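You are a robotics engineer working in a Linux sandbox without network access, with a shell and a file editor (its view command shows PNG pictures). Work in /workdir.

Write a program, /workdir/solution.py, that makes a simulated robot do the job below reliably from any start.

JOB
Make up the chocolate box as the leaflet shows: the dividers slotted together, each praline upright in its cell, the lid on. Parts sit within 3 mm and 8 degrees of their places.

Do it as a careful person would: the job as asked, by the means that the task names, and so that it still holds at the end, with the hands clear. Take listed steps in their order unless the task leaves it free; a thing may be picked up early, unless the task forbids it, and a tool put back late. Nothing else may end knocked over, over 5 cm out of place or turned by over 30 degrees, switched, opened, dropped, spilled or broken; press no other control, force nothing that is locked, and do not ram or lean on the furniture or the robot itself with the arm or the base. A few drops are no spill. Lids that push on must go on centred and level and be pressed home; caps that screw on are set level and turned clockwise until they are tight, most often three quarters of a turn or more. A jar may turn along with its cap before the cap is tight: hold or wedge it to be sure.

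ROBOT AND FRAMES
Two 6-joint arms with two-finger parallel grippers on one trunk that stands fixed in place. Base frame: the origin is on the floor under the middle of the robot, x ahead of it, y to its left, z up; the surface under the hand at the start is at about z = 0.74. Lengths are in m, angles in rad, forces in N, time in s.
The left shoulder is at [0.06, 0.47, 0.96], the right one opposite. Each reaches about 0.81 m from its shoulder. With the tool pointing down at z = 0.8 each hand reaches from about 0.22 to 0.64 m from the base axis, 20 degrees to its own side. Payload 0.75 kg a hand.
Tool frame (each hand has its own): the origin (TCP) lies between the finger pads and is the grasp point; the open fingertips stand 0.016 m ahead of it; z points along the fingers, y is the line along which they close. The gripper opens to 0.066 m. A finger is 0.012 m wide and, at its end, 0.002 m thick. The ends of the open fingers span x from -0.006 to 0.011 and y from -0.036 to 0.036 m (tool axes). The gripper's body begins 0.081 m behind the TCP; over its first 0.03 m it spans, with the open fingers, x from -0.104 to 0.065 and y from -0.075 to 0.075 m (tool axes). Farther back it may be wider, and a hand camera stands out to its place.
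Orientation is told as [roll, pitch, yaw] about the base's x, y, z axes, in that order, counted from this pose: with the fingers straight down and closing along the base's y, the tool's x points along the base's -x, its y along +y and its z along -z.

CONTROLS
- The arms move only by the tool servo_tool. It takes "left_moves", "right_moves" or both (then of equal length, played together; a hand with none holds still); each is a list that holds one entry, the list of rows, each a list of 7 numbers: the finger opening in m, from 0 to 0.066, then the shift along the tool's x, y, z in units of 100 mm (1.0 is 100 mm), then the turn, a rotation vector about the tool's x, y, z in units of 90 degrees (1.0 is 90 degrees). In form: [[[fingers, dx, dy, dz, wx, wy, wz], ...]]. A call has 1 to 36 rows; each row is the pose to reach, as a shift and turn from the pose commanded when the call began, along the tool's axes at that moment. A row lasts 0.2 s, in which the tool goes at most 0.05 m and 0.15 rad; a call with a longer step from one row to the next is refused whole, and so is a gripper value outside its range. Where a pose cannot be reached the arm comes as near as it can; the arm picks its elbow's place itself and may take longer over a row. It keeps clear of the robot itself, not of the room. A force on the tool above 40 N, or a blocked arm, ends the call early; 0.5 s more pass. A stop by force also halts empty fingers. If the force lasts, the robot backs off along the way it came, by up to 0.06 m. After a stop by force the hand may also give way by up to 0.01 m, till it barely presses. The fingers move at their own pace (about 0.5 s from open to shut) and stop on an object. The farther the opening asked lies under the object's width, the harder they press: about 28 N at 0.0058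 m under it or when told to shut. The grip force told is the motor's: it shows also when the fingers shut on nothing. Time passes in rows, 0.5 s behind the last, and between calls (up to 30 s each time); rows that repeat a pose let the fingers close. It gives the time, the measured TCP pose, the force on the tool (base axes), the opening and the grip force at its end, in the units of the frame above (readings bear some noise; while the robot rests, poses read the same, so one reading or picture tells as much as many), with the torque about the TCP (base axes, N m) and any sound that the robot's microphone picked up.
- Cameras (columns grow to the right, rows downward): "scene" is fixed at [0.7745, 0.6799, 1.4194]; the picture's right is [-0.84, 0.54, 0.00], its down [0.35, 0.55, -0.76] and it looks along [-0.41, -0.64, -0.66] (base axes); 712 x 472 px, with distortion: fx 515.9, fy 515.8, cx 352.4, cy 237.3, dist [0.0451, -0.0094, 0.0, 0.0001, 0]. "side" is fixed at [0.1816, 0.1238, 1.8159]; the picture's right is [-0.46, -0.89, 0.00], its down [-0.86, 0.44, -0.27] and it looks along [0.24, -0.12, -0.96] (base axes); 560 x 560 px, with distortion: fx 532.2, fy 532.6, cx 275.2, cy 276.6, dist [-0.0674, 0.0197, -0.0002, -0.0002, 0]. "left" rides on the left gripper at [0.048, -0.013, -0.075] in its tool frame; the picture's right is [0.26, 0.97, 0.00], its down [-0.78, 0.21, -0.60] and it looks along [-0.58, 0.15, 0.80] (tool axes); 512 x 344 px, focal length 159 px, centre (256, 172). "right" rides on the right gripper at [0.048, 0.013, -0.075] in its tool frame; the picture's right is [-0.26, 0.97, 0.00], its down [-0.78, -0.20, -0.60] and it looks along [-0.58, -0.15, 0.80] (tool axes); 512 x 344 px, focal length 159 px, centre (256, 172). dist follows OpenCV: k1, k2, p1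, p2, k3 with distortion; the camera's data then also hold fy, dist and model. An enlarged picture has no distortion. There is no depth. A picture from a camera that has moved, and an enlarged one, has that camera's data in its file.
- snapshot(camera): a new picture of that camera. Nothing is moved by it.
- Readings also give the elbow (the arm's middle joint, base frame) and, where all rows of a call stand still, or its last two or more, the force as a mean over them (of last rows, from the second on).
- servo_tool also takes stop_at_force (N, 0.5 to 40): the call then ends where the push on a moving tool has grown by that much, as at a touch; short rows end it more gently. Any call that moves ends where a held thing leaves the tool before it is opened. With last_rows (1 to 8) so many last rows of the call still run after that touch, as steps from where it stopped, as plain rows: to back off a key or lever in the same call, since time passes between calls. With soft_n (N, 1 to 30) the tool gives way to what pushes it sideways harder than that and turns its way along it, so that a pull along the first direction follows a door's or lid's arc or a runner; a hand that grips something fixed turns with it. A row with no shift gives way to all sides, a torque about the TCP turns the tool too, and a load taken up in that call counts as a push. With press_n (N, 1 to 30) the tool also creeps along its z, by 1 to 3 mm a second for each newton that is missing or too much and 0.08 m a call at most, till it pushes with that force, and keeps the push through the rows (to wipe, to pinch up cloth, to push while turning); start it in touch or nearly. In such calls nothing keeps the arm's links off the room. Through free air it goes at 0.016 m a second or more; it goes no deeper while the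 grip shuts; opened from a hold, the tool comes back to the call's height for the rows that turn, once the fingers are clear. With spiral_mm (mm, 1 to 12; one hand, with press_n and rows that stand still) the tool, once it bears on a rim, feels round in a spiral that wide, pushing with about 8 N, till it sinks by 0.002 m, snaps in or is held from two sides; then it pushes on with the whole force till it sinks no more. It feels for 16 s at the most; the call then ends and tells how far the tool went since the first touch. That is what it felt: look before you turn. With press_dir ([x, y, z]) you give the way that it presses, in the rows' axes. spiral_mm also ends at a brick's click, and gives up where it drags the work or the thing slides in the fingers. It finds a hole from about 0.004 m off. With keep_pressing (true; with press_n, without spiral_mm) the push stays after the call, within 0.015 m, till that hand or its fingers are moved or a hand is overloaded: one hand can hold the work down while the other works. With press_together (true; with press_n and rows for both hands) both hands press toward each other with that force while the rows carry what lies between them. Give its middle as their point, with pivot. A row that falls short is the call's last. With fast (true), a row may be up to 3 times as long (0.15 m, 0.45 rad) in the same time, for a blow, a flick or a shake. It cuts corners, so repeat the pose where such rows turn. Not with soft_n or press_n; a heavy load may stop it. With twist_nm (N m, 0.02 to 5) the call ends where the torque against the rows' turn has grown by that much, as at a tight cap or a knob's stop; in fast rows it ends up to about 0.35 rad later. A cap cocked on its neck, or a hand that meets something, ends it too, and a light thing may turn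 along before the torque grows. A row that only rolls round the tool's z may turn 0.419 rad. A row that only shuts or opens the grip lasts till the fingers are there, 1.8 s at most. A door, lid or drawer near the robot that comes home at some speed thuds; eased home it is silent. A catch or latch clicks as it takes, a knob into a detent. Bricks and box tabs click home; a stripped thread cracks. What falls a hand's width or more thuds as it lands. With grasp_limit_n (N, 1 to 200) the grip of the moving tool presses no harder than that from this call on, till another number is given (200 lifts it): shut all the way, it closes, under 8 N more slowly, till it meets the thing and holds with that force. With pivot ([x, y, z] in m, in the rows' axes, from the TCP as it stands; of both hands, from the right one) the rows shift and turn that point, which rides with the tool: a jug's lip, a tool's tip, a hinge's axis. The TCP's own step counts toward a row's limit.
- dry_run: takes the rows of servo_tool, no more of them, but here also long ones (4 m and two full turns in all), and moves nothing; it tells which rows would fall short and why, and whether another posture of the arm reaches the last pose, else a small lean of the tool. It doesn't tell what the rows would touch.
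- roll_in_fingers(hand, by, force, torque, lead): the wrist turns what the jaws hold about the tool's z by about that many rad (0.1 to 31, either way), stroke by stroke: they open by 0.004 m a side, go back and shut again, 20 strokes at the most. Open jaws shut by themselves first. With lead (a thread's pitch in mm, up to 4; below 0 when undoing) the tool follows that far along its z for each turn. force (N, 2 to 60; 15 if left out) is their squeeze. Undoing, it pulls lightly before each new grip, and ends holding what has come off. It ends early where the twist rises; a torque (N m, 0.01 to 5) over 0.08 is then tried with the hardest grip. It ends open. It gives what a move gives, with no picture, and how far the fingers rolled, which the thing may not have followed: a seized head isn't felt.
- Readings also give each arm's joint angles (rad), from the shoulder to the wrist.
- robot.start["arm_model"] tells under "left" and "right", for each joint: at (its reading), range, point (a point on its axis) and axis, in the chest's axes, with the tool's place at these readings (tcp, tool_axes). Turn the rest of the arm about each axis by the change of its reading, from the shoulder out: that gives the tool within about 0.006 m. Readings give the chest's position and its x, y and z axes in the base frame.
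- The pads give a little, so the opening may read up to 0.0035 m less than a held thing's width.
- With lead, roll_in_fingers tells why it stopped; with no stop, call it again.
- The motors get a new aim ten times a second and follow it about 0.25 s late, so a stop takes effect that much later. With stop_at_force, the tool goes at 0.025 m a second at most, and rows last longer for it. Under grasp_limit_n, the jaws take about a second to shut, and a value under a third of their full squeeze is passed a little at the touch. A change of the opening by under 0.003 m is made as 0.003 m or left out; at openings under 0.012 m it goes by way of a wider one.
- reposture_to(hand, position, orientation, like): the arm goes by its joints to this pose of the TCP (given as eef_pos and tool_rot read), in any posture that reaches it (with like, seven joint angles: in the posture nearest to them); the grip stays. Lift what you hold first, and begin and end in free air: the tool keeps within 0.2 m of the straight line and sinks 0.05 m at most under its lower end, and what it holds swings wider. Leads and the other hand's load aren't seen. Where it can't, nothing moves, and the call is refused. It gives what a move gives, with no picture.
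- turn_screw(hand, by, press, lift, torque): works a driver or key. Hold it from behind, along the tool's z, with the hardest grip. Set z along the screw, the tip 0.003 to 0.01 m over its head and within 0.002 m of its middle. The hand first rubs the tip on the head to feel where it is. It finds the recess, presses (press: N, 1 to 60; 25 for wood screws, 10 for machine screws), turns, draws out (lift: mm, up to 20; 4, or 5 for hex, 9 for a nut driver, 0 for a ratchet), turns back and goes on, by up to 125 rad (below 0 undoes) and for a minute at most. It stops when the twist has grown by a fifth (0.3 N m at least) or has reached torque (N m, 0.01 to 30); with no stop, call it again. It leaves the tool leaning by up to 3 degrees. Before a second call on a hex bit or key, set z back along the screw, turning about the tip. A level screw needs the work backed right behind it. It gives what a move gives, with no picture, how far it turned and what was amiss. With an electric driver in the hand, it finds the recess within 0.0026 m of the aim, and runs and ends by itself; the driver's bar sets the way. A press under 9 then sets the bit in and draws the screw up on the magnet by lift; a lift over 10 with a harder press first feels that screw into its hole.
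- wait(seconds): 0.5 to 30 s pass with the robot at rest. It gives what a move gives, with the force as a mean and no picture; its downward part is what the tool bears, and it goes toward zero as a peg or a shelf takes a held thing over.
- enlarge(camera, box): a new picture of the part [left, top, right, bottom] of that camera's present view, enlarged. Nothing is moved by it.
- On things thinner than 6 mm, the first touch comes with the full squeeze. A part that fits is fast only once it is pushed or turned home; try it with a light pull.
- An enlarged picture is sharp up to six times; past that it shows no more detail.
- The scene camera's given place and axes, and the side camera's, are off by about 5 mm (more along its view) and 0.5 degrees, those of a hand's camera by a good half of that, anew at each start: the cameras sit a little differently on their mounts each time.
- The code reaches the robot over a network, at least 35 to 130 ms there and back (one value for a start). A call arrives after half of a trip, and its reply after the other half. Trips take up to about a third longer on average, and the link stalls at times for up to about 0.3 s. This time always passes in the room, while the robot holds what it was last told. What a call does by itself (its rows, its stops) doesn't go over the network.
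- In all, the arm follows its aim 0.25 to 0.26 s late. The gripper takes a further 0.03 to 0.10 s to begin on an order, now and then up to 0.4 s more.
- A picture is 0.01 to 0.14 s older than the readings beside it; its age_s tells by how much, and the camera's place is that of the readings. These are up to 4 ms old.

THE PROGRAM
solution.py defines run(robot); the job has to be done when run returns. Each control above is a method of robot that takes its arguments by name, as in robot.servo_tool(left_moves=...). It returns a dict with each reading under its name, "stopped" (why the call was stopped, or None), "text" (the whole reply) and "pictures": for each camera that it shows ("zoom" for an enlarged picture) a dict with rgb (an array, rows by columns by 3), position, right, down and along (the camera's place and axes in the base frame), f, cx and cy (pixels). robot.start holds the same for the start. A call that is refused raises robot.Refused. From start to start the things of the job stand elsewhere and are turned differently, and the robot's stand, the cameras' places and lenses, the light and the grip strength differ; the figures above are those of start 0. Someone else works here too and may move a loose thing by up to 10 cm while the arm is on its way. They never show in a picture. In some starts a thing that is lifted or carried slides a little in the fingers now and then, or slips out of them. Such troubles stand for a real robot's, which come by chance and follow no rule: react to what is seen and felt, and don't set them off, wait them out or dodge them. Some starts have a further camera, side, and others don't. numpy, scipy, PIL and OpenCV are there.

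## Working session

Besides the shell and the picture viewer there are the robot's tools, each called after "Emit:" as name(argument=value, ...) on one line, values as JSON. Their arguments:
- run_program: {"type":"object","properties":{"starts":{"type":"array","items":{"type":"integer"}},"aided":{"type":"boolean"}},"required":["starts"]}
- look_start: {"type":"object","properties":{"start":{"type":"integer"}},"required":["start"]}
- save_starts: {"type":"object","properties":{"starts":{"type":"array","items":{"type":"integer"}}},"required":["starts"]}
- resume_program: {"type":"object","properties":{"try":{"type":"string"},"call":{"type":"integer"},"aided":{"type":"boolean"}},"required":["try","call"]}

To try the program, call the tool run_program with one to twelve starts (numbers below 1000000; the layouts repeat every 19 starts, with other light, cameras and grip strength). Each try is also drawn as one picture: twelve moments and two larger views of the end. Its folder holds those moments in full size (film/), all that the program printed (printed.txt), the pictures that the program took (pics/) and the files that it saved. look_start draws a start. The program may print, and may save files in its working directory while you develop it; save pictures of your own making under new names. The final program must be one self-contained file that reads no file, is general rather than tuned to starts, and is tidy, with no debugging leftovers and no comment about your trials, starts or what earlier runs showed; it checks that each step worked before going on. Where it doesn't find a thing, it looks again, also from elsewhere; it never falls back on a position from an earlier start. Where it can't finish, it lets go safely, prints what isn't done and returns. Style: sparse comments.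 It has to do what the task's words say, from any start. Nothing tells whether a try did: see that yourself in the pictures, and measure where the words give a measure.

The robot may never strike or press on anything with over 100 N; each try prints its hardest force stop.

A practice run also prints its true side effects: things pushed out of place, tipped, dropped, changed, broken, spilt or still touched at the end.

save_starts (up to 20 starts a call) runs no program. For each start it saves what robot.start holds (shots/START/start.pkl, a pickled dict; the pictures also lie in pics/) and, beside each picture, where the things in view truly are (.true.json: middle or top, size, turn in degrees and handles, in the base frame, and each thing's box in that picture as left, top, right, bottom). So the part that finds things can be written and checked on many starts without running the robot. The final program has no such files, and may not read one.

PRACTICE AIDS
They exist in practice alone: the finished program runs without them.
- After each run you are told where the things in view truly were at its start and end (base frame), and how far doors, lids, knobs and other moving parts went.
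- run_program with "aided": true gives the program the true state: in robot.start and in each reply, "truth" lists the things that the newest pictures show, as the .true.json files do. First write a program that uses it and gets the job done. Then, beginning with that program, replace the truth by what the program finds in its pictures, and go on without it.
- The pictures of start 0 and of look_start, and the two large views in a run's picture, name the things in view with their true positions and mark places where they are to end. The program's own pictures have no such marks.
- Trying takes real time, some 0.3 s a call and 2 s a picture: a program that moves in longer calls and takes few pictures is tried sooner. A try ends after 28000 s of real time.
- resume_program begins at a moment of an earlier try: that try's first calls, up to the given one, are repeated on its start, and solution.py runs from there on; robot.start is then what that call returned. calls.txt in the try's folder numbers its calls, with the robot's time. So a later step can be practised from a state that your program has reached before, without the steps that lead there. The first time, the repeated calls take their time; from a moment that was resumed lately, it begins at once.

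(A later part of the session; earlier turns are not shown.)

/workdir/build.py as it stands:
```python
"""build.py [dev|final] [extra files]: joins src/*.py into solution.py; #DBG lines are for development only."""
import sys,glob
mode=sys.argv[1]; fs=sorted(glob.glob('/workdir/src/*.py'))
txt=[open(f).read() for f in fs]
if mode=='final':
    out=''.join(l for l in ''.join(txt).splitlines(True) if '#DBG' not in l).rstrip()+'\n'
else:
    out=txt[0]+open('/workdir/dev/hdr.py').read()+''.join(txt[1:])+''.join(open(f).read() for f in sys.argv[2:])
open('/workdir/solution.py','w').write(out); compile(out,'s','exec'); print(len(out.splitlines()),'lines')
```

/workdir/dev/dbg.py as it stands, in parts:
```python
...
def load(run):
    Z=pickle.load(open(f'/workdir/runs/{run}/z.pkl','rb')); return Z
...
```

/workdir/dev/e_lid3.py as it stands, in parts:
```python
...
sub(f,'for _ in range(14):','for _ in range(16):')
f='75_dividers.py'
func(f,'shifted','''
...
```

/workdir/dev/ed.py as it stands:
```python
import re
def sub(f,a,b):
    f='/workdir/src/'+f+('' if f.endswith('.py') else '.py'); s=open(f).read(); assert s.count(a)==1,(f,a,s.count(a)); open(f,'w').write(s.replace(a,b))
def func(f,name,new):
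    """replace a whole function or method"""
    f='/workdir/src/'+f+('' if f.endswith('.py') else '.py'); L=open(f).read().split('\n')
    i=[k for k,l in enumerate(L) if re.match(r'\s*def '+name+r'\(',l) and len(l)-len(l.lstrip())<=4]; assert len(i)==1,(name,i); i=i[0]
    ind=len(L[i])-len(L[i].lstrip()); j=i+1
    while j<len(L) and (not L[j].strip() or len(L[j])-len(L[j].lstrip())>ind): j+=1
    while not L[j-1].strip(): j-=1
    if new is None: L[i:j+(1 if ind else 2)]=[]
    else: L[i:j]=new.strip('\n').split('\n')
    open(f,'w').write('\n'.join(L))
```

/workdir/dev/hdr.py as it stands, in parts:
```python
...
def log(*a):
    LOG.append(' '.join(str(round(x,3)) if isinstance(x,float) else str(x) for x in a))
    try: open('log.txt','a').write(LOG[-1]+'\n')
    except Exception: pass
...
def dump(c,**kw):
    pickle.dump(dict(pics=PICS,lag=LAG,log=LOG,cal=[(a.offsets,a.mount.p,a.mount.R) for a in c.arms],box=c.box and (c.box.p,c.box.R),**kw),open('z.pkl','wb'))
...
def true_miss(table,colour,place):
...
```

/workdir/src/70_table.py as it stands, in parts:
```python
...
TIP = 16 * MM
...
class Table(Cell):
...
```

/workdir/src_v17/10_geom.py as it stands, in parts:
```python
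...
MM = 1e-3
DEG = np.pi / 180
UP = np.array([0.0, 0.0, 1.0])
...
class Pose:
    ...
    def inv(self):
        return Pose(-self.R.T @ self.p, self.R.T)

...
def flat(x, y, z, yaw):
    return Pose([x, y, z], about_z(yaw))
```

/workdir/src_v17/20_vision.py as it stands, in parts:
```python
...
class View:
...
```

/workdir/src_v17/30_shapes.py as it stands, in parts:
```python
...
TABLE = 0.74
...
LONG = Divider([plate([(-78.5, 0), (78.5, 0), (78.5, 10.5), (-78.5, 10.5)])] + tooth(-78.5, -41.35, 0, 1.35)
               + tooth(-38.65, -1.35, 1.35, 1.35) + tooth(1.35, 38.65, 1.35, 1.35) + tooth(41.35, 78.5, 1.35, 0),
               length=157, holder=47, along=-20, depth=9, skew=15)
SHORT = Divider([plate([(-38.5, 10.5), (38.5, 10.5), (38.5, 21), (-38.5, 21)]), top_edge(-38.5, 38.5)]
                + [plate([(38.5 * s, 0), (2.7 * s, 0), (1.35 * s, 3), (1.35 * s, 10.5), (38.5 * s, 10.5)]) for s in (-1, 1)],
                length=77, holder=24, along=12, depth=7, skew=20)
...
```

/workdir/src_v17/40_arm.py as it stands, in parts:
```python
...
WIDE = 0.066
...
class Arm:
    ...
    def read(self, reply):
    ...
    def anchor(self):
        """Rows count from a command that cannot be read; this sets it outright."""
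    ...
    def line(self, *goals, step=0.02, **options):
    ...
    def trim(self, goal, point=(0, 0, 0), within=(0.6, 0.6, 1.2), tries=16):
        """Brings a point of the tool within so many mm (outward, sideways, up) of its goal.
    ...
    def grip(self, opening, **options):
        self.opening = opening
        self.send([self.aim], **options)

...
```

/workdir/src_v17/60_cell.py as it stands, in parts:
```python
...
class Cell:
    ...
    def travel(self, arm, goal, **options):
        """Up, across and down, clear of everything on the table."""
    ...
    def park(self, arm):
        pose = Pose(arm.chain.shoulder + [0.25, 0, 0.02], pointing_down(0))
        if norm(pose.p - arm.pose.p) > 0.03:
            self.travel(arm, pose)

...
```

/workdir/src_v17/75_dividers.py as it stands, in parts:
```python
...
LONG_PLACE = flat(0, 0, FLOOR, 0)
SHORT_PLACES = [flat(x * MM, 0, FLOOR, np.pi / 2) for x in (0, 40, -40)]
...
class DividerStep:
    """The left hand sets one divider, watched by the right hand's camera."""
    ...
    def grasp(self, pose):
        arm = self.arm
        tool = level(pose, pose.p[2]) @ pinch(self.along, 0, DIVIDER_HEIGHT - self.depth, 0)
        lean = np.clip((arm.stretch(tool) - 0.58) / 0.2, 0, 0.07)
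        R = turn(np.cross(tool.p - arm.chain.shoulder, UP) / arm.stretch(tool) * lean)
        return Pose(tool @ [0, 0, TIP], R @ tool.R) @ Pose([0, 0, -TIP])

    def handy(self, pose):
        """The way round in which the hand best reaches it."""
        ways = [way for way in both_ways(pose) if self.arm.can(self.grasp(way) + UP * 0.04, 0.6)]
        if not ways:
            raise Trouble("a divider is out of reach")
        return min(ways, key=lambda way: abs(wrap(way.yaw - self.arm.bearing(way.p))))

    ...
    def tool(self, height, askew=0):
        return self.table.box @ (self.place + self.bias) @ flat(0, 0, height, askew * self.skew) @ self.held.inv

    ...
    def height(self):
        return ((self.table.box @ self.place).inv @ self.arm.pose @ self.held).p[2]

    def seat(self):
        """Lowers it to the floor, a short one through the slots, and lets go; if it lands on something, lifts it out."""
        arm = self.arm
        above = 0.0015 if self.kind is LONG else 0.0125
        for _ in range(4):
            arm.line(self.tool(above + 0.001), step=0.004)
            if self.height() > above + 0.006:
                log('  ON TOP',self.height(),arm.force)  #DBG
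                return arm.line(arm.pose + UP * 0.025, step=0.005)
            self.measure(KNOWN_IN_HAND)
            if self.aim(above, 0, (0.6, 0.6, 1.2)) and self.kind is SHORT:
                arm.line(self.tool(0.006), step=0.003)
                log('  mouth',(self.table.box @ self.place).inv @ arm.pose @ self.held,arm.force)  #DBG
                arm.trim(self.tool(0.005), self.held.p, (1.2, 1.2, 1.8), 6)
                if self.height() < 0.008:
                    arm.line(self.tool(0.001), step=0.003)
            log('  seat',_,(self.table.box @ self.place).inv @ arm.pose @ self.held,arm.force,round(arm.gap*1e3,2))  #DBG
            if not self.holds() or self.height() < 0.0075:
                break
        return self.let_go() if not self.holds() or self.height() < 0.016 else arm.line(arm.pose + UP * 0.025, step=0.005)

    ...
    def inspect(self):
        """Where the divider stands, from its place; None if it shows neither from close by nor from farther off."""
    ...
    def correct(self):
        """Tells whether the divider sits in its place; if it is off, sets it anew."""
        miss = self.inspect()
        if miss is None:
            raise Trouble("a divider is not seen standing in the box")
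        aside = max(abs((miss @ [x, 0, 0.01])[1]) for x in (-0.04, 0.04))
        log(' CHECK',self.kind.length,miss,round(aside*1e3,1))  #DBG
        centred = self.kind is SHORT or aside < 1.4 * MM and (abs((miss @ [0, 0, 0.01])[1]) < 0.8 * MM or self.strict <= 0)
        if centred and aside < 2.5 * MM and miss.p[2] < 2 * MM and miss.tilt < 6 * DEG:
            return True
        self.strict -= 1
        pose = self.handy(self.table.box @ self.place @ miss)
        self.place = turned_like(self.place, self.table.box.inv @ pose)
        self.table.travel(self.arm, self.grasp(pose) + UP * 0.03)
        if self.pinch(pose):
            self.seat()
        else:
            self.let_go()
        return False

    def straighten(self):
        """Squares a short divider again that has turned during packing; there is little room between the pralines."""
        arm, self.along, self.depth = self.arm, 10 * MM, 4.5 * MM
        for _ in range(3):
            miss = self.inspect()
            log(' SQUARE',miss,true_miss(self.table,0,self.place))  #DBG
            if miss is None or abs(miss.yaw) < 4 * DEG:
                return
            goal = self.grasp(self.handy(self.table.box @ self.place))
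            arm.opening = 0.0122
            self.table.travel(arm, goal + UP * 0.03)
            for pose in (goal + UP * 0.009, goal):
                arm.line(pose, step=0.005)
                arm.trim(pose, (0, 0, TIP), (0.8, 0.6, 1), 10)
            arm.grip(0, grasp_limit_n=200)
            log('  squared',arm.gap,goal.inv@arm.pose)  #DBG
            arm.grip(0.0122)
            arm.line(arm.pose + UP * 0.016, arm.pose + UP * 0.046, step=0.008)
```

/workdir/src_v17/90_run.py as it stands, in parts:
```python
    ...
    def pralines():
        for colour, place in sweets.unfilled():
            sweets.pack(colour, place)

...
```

```bash
cd /workdir/dev && cat > e_square.py <<'EOF'
from ed import *
F='75_dividers'
sub(F,'''                arm.trim(self.tool(0.005), self.held.p, (1.2, 1.2, 1.8), 6)
''','''                # Pressing on from higher up, where the slots have not met, would topple the long divider.
                if self.height() < 0.009:
                    arm.trim(self.tool(0.005), self.held.p, (1.2, 1.2, 1.8), 6)
''')
sub(F,'''        self.strict -= 1
        pose = self.handy(''','''        self.strict -= 1
        if self.kind is SHORT and miss.p[2] > 2 * MM and self.strict % 2 == 0:
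            DividerStep(self.table, LONG, LONG_PLACE).square(-20 * MM, 13 * MM, 0.03)
            return False
        pose = self.handy(''')
func(F,'straighten','''
    def square(self, along, depth, opening):
        """Closes the fingers on the divider where it ought to stand."""
        arm, self.along, self.depth = self.arm, along, depth
        goal = self.grasp(self.handy(self.table.box @ self.place))
        arm.opening = opening
        self.table.travel(arm, goal + UP * 0.03)
        for pose in (goal + UP * (depth + 4.5 * MM), goal):
            arm.line(pose, step=0.005)
            arm.trim(pose, (0, 0, TIP), (0.8, 0.6, 1), 10)
        arm.grip(0, grasp_limit_n=200)
        log('  squared',self.kind.length,arm.gap,goal.inv@arm.pose,arm.force)  #DBG
        arm.grip(0.0122)
        arm.line(arm.pose + UP * 0.016, arm.pose + UP * 0.046, step=0.008)

    def straighten(self):
        """Squares a short divider again that has turned during packing; there is little room between the pralines."""
        for _ in range(3):
            miss = self.inspect()
            log(' SQUARE',miss,true_miss(self.table,0,self.place))  #DBG
            if miss is None or abs(miss.yaw) < 4 * DEG:
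                return
            self.square(10 * MM, 4.5 * MM, 0.0122)
''')
EOF
python3 e_square.py; cd ..; cat > dev/x25.py <<'EOF'

_run=run
def run(robot):
    Z=pickle.load(open('/workdir/runs/056_start258/z.pkl','rb')); S=pickle.load(open('/workdir/shots/258/start.pkl','rb'))
    print(list(robot.start))
    class R:
        Refused=robot.Refused
        start=S
        def reposture_to(s,**k): raise robot.Refused('x')
    table=Table(R())
    table.robot=robot
    for a,(o,p,Rm) in zip(table.arms,Z['cal']):
        a.robot=robot; a.offsets=o; a.mount=Pose(p,Rm); a.read(robot.start); a.opening=0.014 if a.side=='left' else WIDE; a.anchor()
    def view(n):
        p=dict(Z['pics'][n]); p['rgb']=cv2.imdecode(p['rgb'],1); v=View(p); v.pose=Pose(*p['pose']); v.hidden=cv2.imdecode(p['hidden'],0); return v
    table.box=flat(.3101,.0904,TABLE,-30.3*DEG); table.spot=table.box; table.packed=[(LONG,LONG_PLACE)]
    step=DividerStep(table,SHORT,SHORT_PLACES[0]); step.inside=True
    try: step.run(); print('done')
    except Exception as e: print('FAIL',repr(e))
    table.park(table.left)
    dump(table)
EOF
python3 build.py dev dev/x25.py
```

```text
2486 lines
```

Emit:
save_starts(starts=[258])

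```text
shots/258: start.pkl, pics/000_scene.true.json, pics/000_right.true.json, pics/000_left.true.json, pics/000_side.true.json
```

Emit:
resume_program(try="056_start258", call=290, aided=true)

```text
start 258: the program ran to its end; ended at 405 s after 24 calls; force stops 0; side effects: none; picture: runs/058_start258/film.png
truly, at the start (base frame, m): chocolate box middle [0.428, 0.139, 0.755], turned -126.0 degrees; long divider middle [0.517, 0.431, 0.756], turned -79.0 degrees; short divider middle [0.433, 0.496, 0.756], turned -79.0 degrees; short divider middle [0.455, 0.378, 0.756], turned -79.0 degrees; short divider middle [0.393, 0.356, 0.756], turned -79.0 degrees; red praline middle [0.558, 0.011, 0.754], turned -88.0 degrees; gold praline middle [0.312, -0.265, 0.756], turned -143.0 degrees; blue praline middle [0.399, -0.248, 0.757], turned 4.0 degrees; white praline middle [0.31, -0.035, 0.756], turned 141.0 degrees; blue praline middle [0.363, -0.205, 0.757], turned -176.0 degrees; white praline middle [0.473, -0.224, 0.756], turned -6.0 degrees; gold praline middle [0.472, -0.013, 0.756], turned 63.0 degrees; red praline middle [0.274, -0.144, 0.756], turned 13.0 degrees; chocolate box lid middle [0.303, 0.51, 0.765], turned 91.0 degrees; chocolate box parts board middle [0.407, -0.141, 0.743], turned -88.0 degrees; chocolate box parts board middle [0.4, 0.429, 0.746], turned -79.0 degrees
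truly, at the end (base frame, m): chocolate box middle [0.309, 0.088, 0.755], turned 150.0 degrees; long divider middle [0.309, 0.088, 0.753], turned -31.0 degrees; short divider middle [0.309, 0.088, 0.753], turned 58.0 degrees; short divider middle [0.455, 0.379, 0.756], turned -79.0 degrees; short divider middle [0.393, 0.356, 0.756], turned -79.0 degrees; red praline middle [0.558, 0.011, 0.754], turned -88.0 degrees; gold praline middle [0.312, -0.265, 0.756], turned -143.0 degrees; blue praline middle [0.399, -0.248, 0.757], turned 4.0 degrees; white praline middle [0.31, -0.035, 0.756], turned 141.0 degrees; blue praline middle [0.363, -0.205, 0.757], turned -176.0 degrees; white praline middle [0.473, -0.224, 0.756], turned -6.0 degrees; gold praline middle [0.472, -0.013, 0.756], turned 63.0 degrees; red praline middle [0.274, -0.144, 0.756], turned 13.0 degrees; chocolate box lid middle [0.302, 0.51, 0.765], turned 91.0 degrees; chocolate box parts board middle [0.407, -0.141, 0.743], turned -88.0 degrees; chocolate box parts board middle [0.399, 0.429, 0.746], turned -79.0 degrees
['stopped', 'text', 't', 'left_eef_pos', 'left_tool_rot', 'left_wrist_force', 'left_ft_torque', 'left_finger_gap', 'left_grip_force', 'left_joint angles', 'left_elbow', 'right_eef_pos', 'right_tool_rot', 'right_wrist_force', 'right_ft_torque', 'right_finger_gap', 'right_grip_force', 'right_joint angles', 'right_elbow', "left joints allow a turn about the tool's z of", 'chest position', 'chest axes', 'truth', 'pictures', 'arm_model']
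done
```

```bash
cd /workdir && cat runs/058_start258/log.txt | cut -c1-200; cat > dev/x26.py <<'EOF'

_correct=DividerStep.correct
def _bad_correct(self):
    if self.kind is LONG and self.strict==3: log('SKIP CHECK',self.inspect()); return True
    return _correct(self)
DividerStep.correct=_bad_correct
_steps=steps
def steps(table):
    S=_steps(table); rng=np.random.default_rng(int(abs(table.right.q[0])*1e6))
    S[4][1].__self__.bias=np.array([0,rng.choice([-1,1])*rng.uniform(1.8,4)*MM,0]); log('BIAS',S[4][1].__self__.bias*1e3)
    return S[:2]+S[3:8]
EOF
python3 build.py dev dev/x26.py
```

```text
anchor left [0. 0. 0. 0. 0. 0.] [[0.0, 0.0, 0.0, 0.0, 0.0, 0.0], [0.0, 0.0, 0.0, 0.0, 0.0, 0.0]] None
anchor right [0. 0. 0. 0. 0. 0.] [[0.0, 0.0, 0.0, 0.0, 0.0, 0.0], [0.0, 0.0, 0.0, 0.0, 0.0, 0.0]] None
anchor left [ 0.  -0.  -0.   0.1  0.  -0. ] [[0.0, 0.0, 0.0, 0.0, 0.0, 0.0], [0.0, 0.0, 0.0, 0.0, 0.0, 0.0]] None
anchor right [0. 0. 0. 0. 0. 0.] [[0.0, 0.0, 0.0, 0.0, 0.0, 0.0], [0.0, 0.0, 0.0, 0.0, 0.0, 0.0]] None
  watch 0 <[310.2  90.3 740. ] [  0.4  -0.1 -30.3]> 0.96 382
  watch 1 <[309.7  91.7 740.1] [ -0.    0.1 -30.3]> 0.81 314
  fit: hand <[15.7 56.2 71.6] [-179.6   -2.3    8.2]> place <[ 0.9 -0.2  4.3] [ 0.2 -4.8 -1.8]> 0.89 285 [ 1.8 -1.7  3.7]
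 CHECK 77 <[ 0.9 -0.2  4.3] [ 0.2 -4.8 -1.8]> 1.5
     trim 2 True [-0.1 -0.   0.7  0. ] [-0.1 -0.5  0.7] [ 0.5 -0.   1.4]
     trim 1 True [-0.8  0.   0.6  0.3] [-1.4  0.   0.6] [-0.8  0.1  0.6]
  squared 157 0.001 <[-0.4 -0.3  0.6] [ 0.2 -0.   0.3]> [-0.1  0.8  0.4]
  watch 2 <[310.   89.6 740. ] [  0.4  -0.  -30. ]> 0.94 368
  watch 3 <[309.2  91.  740. ] [  0.2   0.1 -30.1]> 0.82 318
  fit: hand <[13.3 55.3 76.3] [-179.7   -1.5    1.1]> place <[ 0.4 -0.1  0.5] [ 0.1 -0.  -1.4]> 0.96 270 [ 0.7 -2.1  4.1]
 CHECK 77 <[ 0.4 -0.1  0.5] [ 0.1 -0.  -1.4]> 1.1
2476 lines
```

Emit:
run_program(starts=[311,312,313,314,315,316,317,318,319,320], aided=true)

```text
start 311: the program ran to its end; ended at 367 s after 305 calls; force stops 0; side effects: none; picture: runs/059_start311/film.png
truly, at the start (base frame, m): chocolate box middle [0.497, 0.159, 0.755], turned -170.0 degrees; long divider middle [0.563, 0.4, 0.756], turned -89.0 degrees; short divider middle [0.492, 0.48, 0.756], turned -89.0 degrees; short divider middle [0.493, 0.36, 0.756], turned -89.0 degrees; short divider middle [0.428, 0.349, 0.756], turned -89.0 degrees; red praline middle [0.461, -0.217, 0.756], turned -42.0 degrees; gold praline middle [0.275, -0.088, 0.752], turned 93.0 degrees; blue praline middle [0.625, -0.021, 0.75], turned -8.0 degrees; white praline middle [0.558, -0.093, 0.756], turned 44.0 degrees; blue praline middle [0.404, -0.15, 0.757], turned -157.0 degrees; white praline middle [0.518, -0.24, 0.756], turned -8.0 degrees; gold praline middle [0.303, -0.133, 0.756], turned -149.0 degrees; red praline middle [0.486, -0.09, 0.756], turned -13.0 degrees; chocolate box lid middle [0.323, 0.502, 0.764], turned 88.0 degrees; chocolate box parts board middle [0.448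, 0.419, 0.746], turned -89.0 degrees; chocolate box parts board middle [0.45, -0.163, 0.743], turned -87.0 degrees
truly, at the end (base frame, m): chocolate box middle [0.359, 0.071, 0.755], turned 150.0 degrees; long divider middle [0.359, 0.071, 0.753], turned -29.0 degrees; short divider middle [0.359, 0.07, 0.753], turned -120.0 degrees; short divider middle [0.393, 0.051, 0.754], turned 61.0 degrees; short divider middle [0.324, 0.09, 0.753], turned 60.0 degrees; red praline middle [0.461, -0.217, 0.756], turned -42.0 degrees; gold praline middle [0.275, -0.088, 0.752], turned 93.0 degrees; blue praline middle [0.625, -0.021, 0.75], turned -8.0 degrees; white praline middle [0.558, -0.093, 0.756], turned 44.0 degrees; blue praline middle [0.404, -0.15, 0.757], turned -157.0 degrees; white praline middle [0.518, -0.24, 0.756], turned -8.0 degrees; gold praline middle [0.303, -0.133, 0.756], turned -149.0 degrees; red praline middle [0.486, -0.09, 0.756], turned -13.0 degrees; chocolate box lid middle [0.323, 0.502, 0.764], turned 88.0 degrees; chocolate box parts board middle [0.448, 0.419, 0.746], turned -89.0 degrees; chocolate box parts board middle [0.45, -0.163, 0.743], turned -87.0 degrees
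The chocolate box is made up.

start 312: the program ran to its end; ended at 397 s after 323 calls; force stops 0; side effects: none; picture: runs/059_start312/film.png
truly, at the start (base frame, m): chocolate box middle [0.507, 0.097, 0.755], turned -91.0 degrees; long divider middle [0.557, 0.42, 0.756], turned -80.0 degrees; short divider middle [0.475, 0.487, 0.756], turned -80.0 degrees; short divider middle [0.495, 0.368, 0.756], turned -80.0 degrees; short divider middle [0.433, 0.348, 0.756], turned -80.0 degrees; red praline middle [0.596, -0.017, 0.754], turned 32.0 degrees; gold praline middle [0.523, -0.171, 0.756], turned 20.0 degrees; blue praline middle [0.292, -0.057, 0.757], turned 137.0 degrees; white praline middle [0.322, -0.096, 0.756], turned -87.0 degrees; blue praline middle [0.568, -0.212, 0.757], turned 167.0 degrees; white praline middle [0.325, -0.231, 0.756], turned 178.0 degrees; gold praline middle [0.366, -0.046, 0.756], turned -95.0 degrees; red praline middle [0.393, -0.205, 0.756], turned 65.0 degrees; chocolate box lid middle [0.364, 0.332, 0.765], turned 91.0 degrees; chocolate box parts board middle [0.453, -0.168, 0.743], turned -83.0 degrees; chocolate box parts board middle [0.441, 0.42, 0.746], turned -80.0 degrees
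truly, at the end (base frame, m): chocolate box middle [0.358, 0.068, 0.755], turned -29.0 degrees; long divider middle [0.357, 0.068, 0.753], turned -28.0 degrees; short divider middle [0.392, 0.049, 0.753], turned 62.0 degrees; short divider middle [0.358, 0.068, 0.754], turned 61.0 degrees; short divider middle [0.322, 0.087, 0.753], turned 61.0 degrees; red praline middle [0.596, -0.017, 0.754], turned 32.0 degrees; gold praline middle [0.523, -0.171, 0.756], turned 20.0 degrees; blue praline middle [0.292, -0.057, 0.757], turned 137.0 degrees; white praline middle [0.322, -0.096, 0.756], turned -87.0 degrees; blue praline middle [0.568, -0.212, 0.757], turned 167.0 degrees; white praline middle [0.325, -0.231, 0.756], turned 178.0 degrees; gold praline middle [0.366, -0.046, 0.756], turned -95.0 degrees; red praline middle [0.393, -0.205, 0.756], turned 65.0 degrees; chocolate box lid middle [0.36, 0.332, 0.765], turned 91.0 degrees; chocolate box parts board middle [0.437, 0.42, 0.746], turned -80.0 degrees; chocolate box parts board middle [0.453, -0.168, 0.743], turned -83.0 degrees
The chocolate box is made up.

start 313: the program ran to its end; ended at 692 s after 651 calls; force stops 0; side effects: none; picture: runs/059_start313/film.png
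truly, at the start (base frame, m): chocolate box middle [0.505, 0.096, 0.755], turned 133.0 degrees; long divider middle [0.573, 0.339, 0.756], turned -91.0 degrees; short divider middle [0.504, 0.42, 0.756], turned -91.0 degrees; short divider middle [0.502, 0.3, 0.756], turned -91.0 degrees; short divider middle [0.437, 0.291, 0.756], turned -91.0 degrees; red praline middle [0.464, -0.34, 0.756], turned 32.0 degrees; gold praline middle [0.513, -0.177, 0.756], turned -78.0 degrees; blue praline middle [0.577, -0.276, 0.757], turned -1.0 degrees; white praline middle [0.381, -0.178, 0.756], turned 135.0 degrees; blue praline middle [0.415, -0.28, 0.757], turned -95.0 degrees; white praline middle [0.293, -0.08, 0.756], turned -100.0 degrees; gold praline middle [0.48, -0.126, 0.756], turned 30.0 degrees; red praline middle [0.517, -0.251, 0.756], turned 105.0 degrees; chocolate box lid middle [0.338, 0.328, 0.765], turned -91.0 degrees; chocolate box parts board middle [0.458, 0.361, 0.746], turned -91.0 degrees; chocolate box parts board middle [0.439, -0.205, 0.743], turned -88.0 degrees
truly, at the end (base frame, m): chocolate box middle [0.339, 0.024, 0.755], turned 93.0 degrees; long divider middle [0.339, 0.024, 0.753], turned -86.0 degrees; short divider middle [0.337, 0.065, 0.753], turned -176.0 degrees; short divider middle [0.34, 0.024, 0.754], turned -177.0 degrees; short divider middle [0.342, -0.016, 0.754], turned -177.0 degrees; red praline middle [0.464, -0.34, 0.756], turned 32.0 degrees; gold praline middle [0.513, -0.177, 0.756], turned -78.0 degrees; blue praline middle [0.577, -0.276, 0.757], turned -1.0 degrees; white praline middle [0.381, -0.178, 0.756], turned 135.0 degrees; blue praline middle [0.415, -0.28, 0.757], turned -95.0 degrees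; white praline middle [0.293, -0.08, 0.756], turned -100.0 degrees; gold praline middle [0.48, -0.126, 0.756], turned 30.0 degrees; red praline middle [0.517, -0.251, 0.756], turned 105.0 degrees; chocolate box lid middle [0.339, 0.329, 0.765], turned -91.0 degrees; chocolate box parts board middle [0.46, 0.361, 0.746], turned -92.0 degrees; chocolate box parts board middle [0.439, -0.205, 0.743], turned -88.0 degrees
The chocolate box is made up.

start 314: the program ran to its end; ended at 534 s after 501 calls; force stops 0; side effects: none; picture: runs/059_start314/film.png
truly, at the start (base frame, m): chocolate box middle [0.496, 0.033, 0.755], turned 158.0 degrees; long divider middle [0.563, 0.32, 0.756], turned -90.0 degrees; short divider middle [0.493, 0.4, 0.756], turned -90.0 degrees; short divider middle [0.493, 0.28, 0.756], turned -90.0 degrees; short divider middle [0.428, 0.27, 0.756], turned -90.0 degrees; red praline middle [0.357, -0.128, 0.756], turned -83.0 degrees; gold praline middle [0.494, -0.342, 0.756], turned 117.0 degrees; blue praline middle [0.259, -0.131, 0.75], turned 100.0 degrees; white praline middle [0.294, -0.336, 0.756], turned 144.0 degrees; blue praline middle [0.454, -0.073, 0.75], turned 12.0 degrees; white praline middle [0.441, -0.372, 0.756], turned 130.0 degrees; gold praline middle [0.407, -0.294, 0.756], turned 79.0 degrees; red praline middle [0.574, -0.185, 0.756], turned -117.0 degrees; chocolate box lid middle [0.359, 0.414, 0.765], turned 73.0 degrees; chocolate box parts board middle [0.439, -0.243, 0.743], turned -89.0 degrees; chocolate box parts board middle [0.448, 0.34, 0.746], turned -90.0 degrees
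truly, at the end (base frame, m): chocolate box middle [0.317, 0.02, 0.755], turned 87.0 degrees; long divider middle [0.317, 0.02, 0.753], turned -92.0 degrees; short divider middle [0.317, 0.02, 0.753], turned 177.0 degrees; short divider middle [0.319, 0.059, 0.753], turned 177.0 degrees; short divider middle [0.316, -0.02, 0.754], turned 178.0 degrees; red praline middle [0.357, -0.128, 0.756], turned -83.0 degrees; gold praline middle [0.494, -0.342, 0.756], turned 117.0 degrees; blue praline middle [0.259, -0.131, 0.75], turned 100.0 degrees; white praline middle [0.294, -0.336, 0.756], turned 144.0 degrees; blue praline middle [0.454, -0.073, 0.75], turned 12.0 degrees; white praline middle [0.441, -0.372, 0.756], turned 130.0 degrees; gold praline middle [0.407, -0.294, 0.756], turned 79.0 degrees; red praline middle [0.574, -0.185, 0.756], turned -117.0 degrees; chocolate box lid middle [0.358, 0.415, 0.765], turned 73.0 degrees; chocolate box parts board middle [0.445, 0.34, 0.746], turned -91.0 degrees; chocolate box parts board middle [0.439, -0.243, 0.743], turned -89.0 degrees
The chocolate box is made up.

start 315: the program ran to its end; ended at 408 s after 334 calls; force stops 0; side effects: none; picture: runs/059_start315/film.png
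truly, at the start (base frame, m): chocolate box middle [0.428, 0.139, 0.755], turned -126.0 degrees; long divider middle [0.517, 0.431, 0.756], turned -79.0 degrees; short divider middle [0.433, 0.496, 0.756], turned -79.0 degrees; short divider middle [0.455, 0.378, 0.756], turned -79.0 degrees; short divider middle [0.393, 0.356, 0.756], turned -79.0 degrees; red praline middle [0.558, 0.011, 0.754], turned -88.0 degrees; gold praline middle [0.312, -0.265, 0.756], turned -143.0 degrees; blue praline middle [0.399, -0.248, 0.757], turned 4.0 degrees; white praline middle [0.31, -0.035, 0.756], turned 141.0 degrees; blue praline middle [0.363, -0.205, 0.757], turned -176.0 degrees; white praline middle [0.473, -0.224, 0.756], turned -6.0 degrees; gold praline middle [0.472, -0.013, 0.756], turned 63.0 degrees; red praline middle [0.274, -0.144, 0.756], turned 13.0 degrees; chocolate box lid middle [0.303, 0.51, 0.765], turned 91.0 degrees; chocolate box parts board middle [0.407, -0.141, 0.743], turned -88.0 degrees; chocolate box parts board middle [0.4, 0.429, 0.746], turned -79.0 degrees
truly, at the end (base frame, m): chocolate box middle [0.312, 0.091, 0.755], turned 151.0 degrees; long divider middle [0.312, 0.091, 0.753], turned -29.0 degrees; short divider middle [0.347, 0.072, 0.754], turned 61.0 degrees; short divider middle [0.312, 0.091, 0.754], turned 61.0 degrees; short divider middle [0.277, 0.111, 0.753], turned 60.0 degrees; red praline middle [0.558, 0.011, 0.754], turned -88.0 degrees; gold praline middle [0.312, -0.265, 0.756], turned -143.0 degrees; blue praline middle [0.399, -0.248, 0.757], turned 4.0 degrees; white praline middle [0.31, -0.035, 0.756], turned 141.0 degrees; blue praline middle [0.363, -0.205, 0.757], turned -176.0 degrees;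 white praline middle [0.473, -0.224, 0.756], turned -6.0 degrees; gold praline middle [0.472, -0.013, 0.756], turned 63.0 degrees; red praline middle [0.274, -0.144, 0.756], turned 13.0 degrees; chocolate box lid middle [0.297, 0.51, 0.765], turned 91.0 degrees; chocolate box parts board middle [0.392, 0.428, 0.746], turned -80.0 degrees; chocolate box parts board middle [0.407, -0.141, 0.743], turned -88.0 degrees
The chocolate box is made up.

start 316: the program ran to its end; ended at 454 s after 400 calls; force stops 0; side effects: none; picture: runs/059_start316/film.png
truly, at the start (base frame, m): chocolate box middle [0.456, 0.142, 0.755], turned 141.0 degrees; long divider middle [0.567, 0.371, 0.756], turned -90.0 degrees; short divider middle [0.497, 0.452, 0.756], turned -90.0 degrees; short divider middle [0.497, 0.332, 0.756], turned -90.0 degrees; short divider middle [0.431, 0.322, 0.756], turned -90.0 degrees; red praline middle [0.39, -0.164, 0.756], turned 112.0 degrees; gold praline middle [0.607, -0.147, 0.752], turned 84.0 degrees; blue praline middle [0.508, -0.042, 0.757], turned 135.0 degrees; white praline middle [0.409, -0.325, 0.752], turned -66.0 degrees; blue praline middle [0.394, -0.087, 0.757], turned -176.0 degrees; white praline middle [0.548, -0.233, 0.756], turned 88.0 degrees; gold praline middle [0.481, -0.282, 0.756], turned 4.0 degrees; red praline middle [0.531, -0.087, 0.756], turned 53.0 degrees; chocolate box lid middle [0.354, 0.393, 0.765], turned -90.0 degrees; chocolate box parts board middle [0.436, -0.155, 0.743], turned -92.0 degrees; chocolate box parts board middle [0.452, 0.392, 0.746], turned -90.0 degrees
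truly, at the end (base frame, m): chocolate box middle [0.361, 0.076, 0.755], turned 152.0 degrees; long divider middle [0.36, 0.076, 0.753], turned -28.0 degrees; short divider middle [0.361, 0.076, 0.754], turned 62.0 degrees; short divider middle [0.396, 0.057, 0.753], turned 62.0 degrees; short divider middle [0.325, 0.095, 0.753], turned 63.0 degrees; red praline middle [0.39, -0.164, 0.756], turned 112.0 degrees; gold praline middle [0.607, -0.147, 0.752], turned 84.0 degrees; blue praline middle [0.508, -0.042, 0.757], turned 135.0 degrees; white praline middle [0.409, -0.325, 0.752], turned -66.0 degrees; blue praline middle [0.394, -0.087, 0.757], turned -176.0 degrees; white praline middle [0.548, -0.233, 0.756], turned 88.0 degrees; gold praline middle [0.481, -0.282, 0.756], turned 4.0 degrees; red praline middle [0.531, -0.087, 0.756], turned 53.0 degrees; chocolate box lid middle [0.354, 0.393, 0.765], turned -90.0 degrees; chocolate box parts board middle [0.453, 0.392, 0.746], turned -90.0 degrees; chocolate box parts board middle [0.436, -0.155, 0.743], turned -92.0 degrees
The chocolate box is made up.

start 317: the program ran to its end; ended at 871 s after 767 calls; force stops 0; side effects: none; picture: runs/059_start317/film.png
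truly, at the start (base frame, m): chocolate box middle [0.482, 0.147, 0.755], turned 25.0 degrees; long divider middle [0.574, 0.392, 0.756], turned -90.0 degrees; short divider middle [0.505, 0.472, 0.756], turned -90.0 degrees; short divider middle [0.504, 0.352, 0.756], turned -90.0 degrees; short divider middle [0.439, 0.343, 0.756], turned -90.0 degrees; red praline middle [0.604, -0.107, 0.754], turned -56.0 degrees; gold praline middle [0.556, -0.226, 0.756], turned 55.0 degrees; blue praline middle [0.299, -0.033, 0.757], turned 84.0 degrees; white praline middle [0.444, -0.068, 0.756], turned -75.0 degrees; blue praline middle [0.429, -0.226, 0.757], turned 112.0 degrees; white praline middle [0.506, -0.07, 0.756], turned 106.0 degrees; gold praline middle [0.338, -0.261, 0.756], turned -3.0 degrees; red praline middle [0.453, -0.283, 0.756], turned -46.0 degrees; chocolate box lid middle [0.383, 0.506, 0.765], turned 72.0 degrees; chocolate box parts board middle [0.446, -0.155, 0.743], turned -91.0 degrees; chocolate box parts board middle [0.46, 0.413, 0.746], turned -90.0 degrees
truly, at the end (base frame, m): chocolate box middle [0.357, 0.066, 0.755], turned -29.0 degrees; long divider middle [0.361, 0.076, 0.744], turned -29.0 degrees; short divider middle [0.356, 0.067, 0.755], turned -119.0 degrees; short divider middle [0.322, 0.085, 0.755], turned 61.0 degrees; short divider middle [0.39, 0.047, 0.755], turned 61.0 degrees; red praline middle [0.604, -0.107, 0.754], turned -56.0 degrees; gold praline middle [0.556, -0.226, 0.756], turned 55.0 degrees; blue praline middle [0.299, -0.033, 0.757], turned 84.0 degrees; white praline middle [0.444, -0.068, 0.756], turned -75.0 degrees; blue praline middle [0.429, -0.226, 0.757], turned 112.0 degrees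; white praline middle [0.506, -0.07, 0.756], turned 106.0 degrees; gold praline middle [0.338, -0.261, 0.756], turned -3.0 degrees; red praline middle [0.453, -0.283, 0.756], turned -46.0 degrees; chocolate box lid middle [0.381, 0.506, 0.765], turned 72.0 degrees; chocolate box parts board middle [0.458, 0.413, 0.746], turned -90.0 degrees; chocolate box parts board middle [0.446, -0.155, 0.743], turned -91.0 degrees
Giving up: a divider could not be set. Not done: short divider 3.

start 318: the program ran to its end; ended at 438 s after 388 calls; force stops 0; side effects: none; picture: runs/059_start318/film.png
truly, at the start (base frame, m): chocolate box middle [0.506, 0.0, 0.755], turned 168.0 degrees; long divider middle [0.562, 0.222, 0.756], turned -90.0 degrees; short divider middle [0.491, 0.301, 0.756], turned -90.0 degrees; short divider middle [0.492, 0.181, 0.756], turned -90.0 degrees; short divider middle [0.427, 0.171, 0.756], turned -90.0 degrees; red praline middle [0.3, -0.305, 0.754], turned 68.0 degrees; gold praline middle [0.547, -0.299, 0.756], turned 96.0 degrees; blue praline middle [0.496, -0.467, 0.757], turned -166.0 degrees; white praline middle [0.578, -0.218, 0.756], turned 145.0 degrees; blue praline middle [0.448, -0.289, 0.757], turned -24.0 degrees; white praline middle [0.461, -0.398, 0.756], turned 42.0 degrees; gold praline middle [0.301, -0.25, 0.753], turned -170.0 degrees; red praline middle [0.337, -0.193, 0.756], turned 91.0 degrees; chocolate box lid middle [0.411, 0.367, 0.765], turned 84.0 degrees; chocolate box parts board middle [0.459, -0.333, 0.743], turned -91.0 degrees; chocolate box parts board middle [0.447, 0.241, 0.746], turned -90.0 degrees
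truly, at the end (base frame, m): chocolate box middle [0.321, 0.009, 0.755], turned 90.0 degrees; long divider middle [0.321, 0.009, 0.753], turned -90.0 degrees; short divider middle [0.321, 0.049, 0.753], turned -180.0 degrees; short divider middle [0.321, 0.009, 0.754], turned -180.0 degrees; short divider middle [0.321, -0.031, 0.753], turned 180.0 degrees; red praline middle [0.3, -0.305, 0.754], turned 68.0 degrees; gold praline middle [0.547, -0.299, 0.756], turned 96.0 degrees; blue praline middle [0.496, -0.467, 0.757], turned -166.0 degrees; white praline middle [0.578, -0.218, 0.756], turned 145.0 degrees; blue praline middle [0.448, -0.289, 0.757], turned -24.0 degrees; white praline middle [0.461, -0.398, 0.756], turned 42.0 degrees; gold praline middle [0.301, -0.25, 0.753], turned -170.0 degrees; red praline middle [0.337, -0.193, 0.756], turned 91.0 degrees; chocolate box lid middle [0.406, 0.368, 0.765], turned 83.0 degrees; chocolate box parts board middle [0.459, -0.333, 0.743], turned -91.0 degrees; chocolate box parts board middle [0.441, 0.242, 0.746], turned -90.0 degrees
The chocolate box is made up.

start 319: the program ran to its end; ended at 352 s after 271 calls; force stops 0; side effects: none; picture: runs/059_start319/film.png
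truly, at the start (base frame, m): chocolate box middle [0.475, 0.146, 0.755], turned -54.0 degrees; long divider middle [0.563, 0.42, 0.756], turned -90.0 degrees; short divider middle [0.493, 0.5, 0.756], turned -90.0 degrees; short divider middle [0.493, 0.38, 0.756], turned -90.0 degrees; short divider middle [0.428, 0.37, 0.756], turned -90.0 degrees; red praline middle [0.454, -0.141, 0.756], turned -175.0 degrees; gold praline middle [0.516, -0.061, 0.756], turned -81.0 degrees; blue praline middle [0.473, -0.265, 0.757], turned 0.0 degrees; white praline middle [0.429, -0.269, 0.756], turned -166.0 degrees; blue praline middle [0.345, -0.084, 0.757], turned -169.0 degrees; white praline middle [0.567, -0.067, 0.756], turned -76.0 degrees; gold praline middle [0.314, 0.015, 0.752], turned 179.0 degrees; red praline middle [0.411, 0.004, 0.754], turned -44.0 degrees; chocolate box lid middle [0.35, 0.44, 0.765], turned -90.0 degrees; chocolate box parts board middle [0.429, -0.145, 0.743], turned -91.0 degrees; chocolate box parts board middle [0.448, 0.44, 0.746], turned -90.0 degrees
truly, at the end (base frame, m): chocolate box middle [0.344, 0.097, 0.755], turned -45.0 degrees; long divider middle [0.343, 0.098, 0.753], turned -45.0 degrees; short divider middle [0.372, 0.069, 0.754], turned -135.0 degrees; short divider middle [0.343, 0.097, 0.754], turned 45.0 degrees; short divider middle [0.315, 0.126, 0.753], turned 44.0 degrees; red praline middle [0.454, -0.141, 0.756], turned -175.0 degrees; gold praline middle [0.516, -0.061, 0.756], turned -81.0 degrees; blue praline middle [0.473, -0.265, 0.757], turned 0.0 degrees; white praline middle [0.429, -0.269, 0.756], turned -166.0 degrees; blue praline middle [0.345, -0.084, 0.757], turned -169.0 degrees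; white praline middle [0.567, -0.067, 0.756], turned -76.0 degrees; gold praline middle [0.314, 0.015, 0.752], turned 179.0 degrees; red praline middle [0.411, 0.004, 0.754], turned -44.0 degrees; chocolate box lid middle [0.344, 0.44, 0.765], turned -90.0 degrees; chocolate box parts board middle [0.44, 0.44, 0.746], turned -90.0 degrees; chocolate box parts board middle [0.429, -0.145, 0.743], turned -91.0 degrees
The chocolate box is made up.

start 320: the program ran to its end; ended at 396 s after 342 calls; force stops 0; side effects: none; picture: runs/059_start320/film.png
truly, at the start (base frame, m): chocolate box middle [0.522, 0.086, 0.755], turned 147.0 degrees; long divider middle [0.551, 0.313, 0.756], turned -99.0 degrees; short divider middle [0.494, 0.403, 0.756], turned -99.0 degrees; short divider middle [0.475, 0.285, 0.756], turned -99.0 degrees; short divider middle [0.409, 0.285, 0.756], turned -99.0 degrees; red praline middle [0.496, -0.109, 0.756], turned -31.0 degrees; gold praline middle [0.403, -0.293, 0.756], turned 30.0 degrees; blue praline middle [0.426, -0.34, 0.757], turned -130.0 degrees; white praline middle [0.308, -0.102, 0.756], turned -29.0 degrees; blue praline middle [0.448, -0.207, 0.757], turned 30.0 degrees; white praline middle [0.52, -0.225, 0.756], turned -176.0 degrees; gold praline middle [0.528, -0.271, 0.756], turned 79.0 degrees; red praline middle [0.574, -0.297, 0.756], turned 78.0 degrees; chocolate box lid middle [0.382, 0.475, 0.765], turned -135.0 degrees; chocolate box parts board middle [0.455, -0.225, 0.743], turned -87.0 degrees; chocolate box parts board middle [0.44, 0.351, 0.746], turned -99.0 degrees
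truly, at the end (base frame, m): chocolate box middle [0.302, 0.033, 0.755], turned 91.0 degrees; long divider middle [0.302, 0.032, 0.753], turned -90.0 degrees; short divider middle [0.302, 0.032, 0.754], turned 1.0 degrees; short divider middle [0.302, 0.072, 0.753], turned -179.0 degrees; short divider middle [0.303, -0.008, 0.753], turned -179.0 degrees; red praline middle [0.496, -0.109, 0.756], turned -31.0 degrees; gold praline middle [0.403, -0.293, 0.756], turned 30.0 degrees; blue praline middle [0.426, -0.34, 0.757], turned -130.0 degrees; white praline middle [0.308, -0.102, 0.756], turned -29.0 degrees; blue praline middle [0.448, -0.207, 0.757], turned 30.0 degrees; white praline middle [0.52, -0.225, 0.756], turned -176.0 degrees; gold praline middle [0.528, -0.271, 0.756], turned 79.0 degrees; red praline middle [0.574, -0.297, 0.756], turned 78.0 degrees; chocolate box lid middle [0.384, 0.474, 0.765], turned -135.0 degrees; chocolate box parts board middle [0.444, 0.351, 0.746], turned -99.0 degrees; chocolate box parts board middle [0.455, -0.225, 0.743], turned -87.0 degrees
The chocolate box is made up.
```

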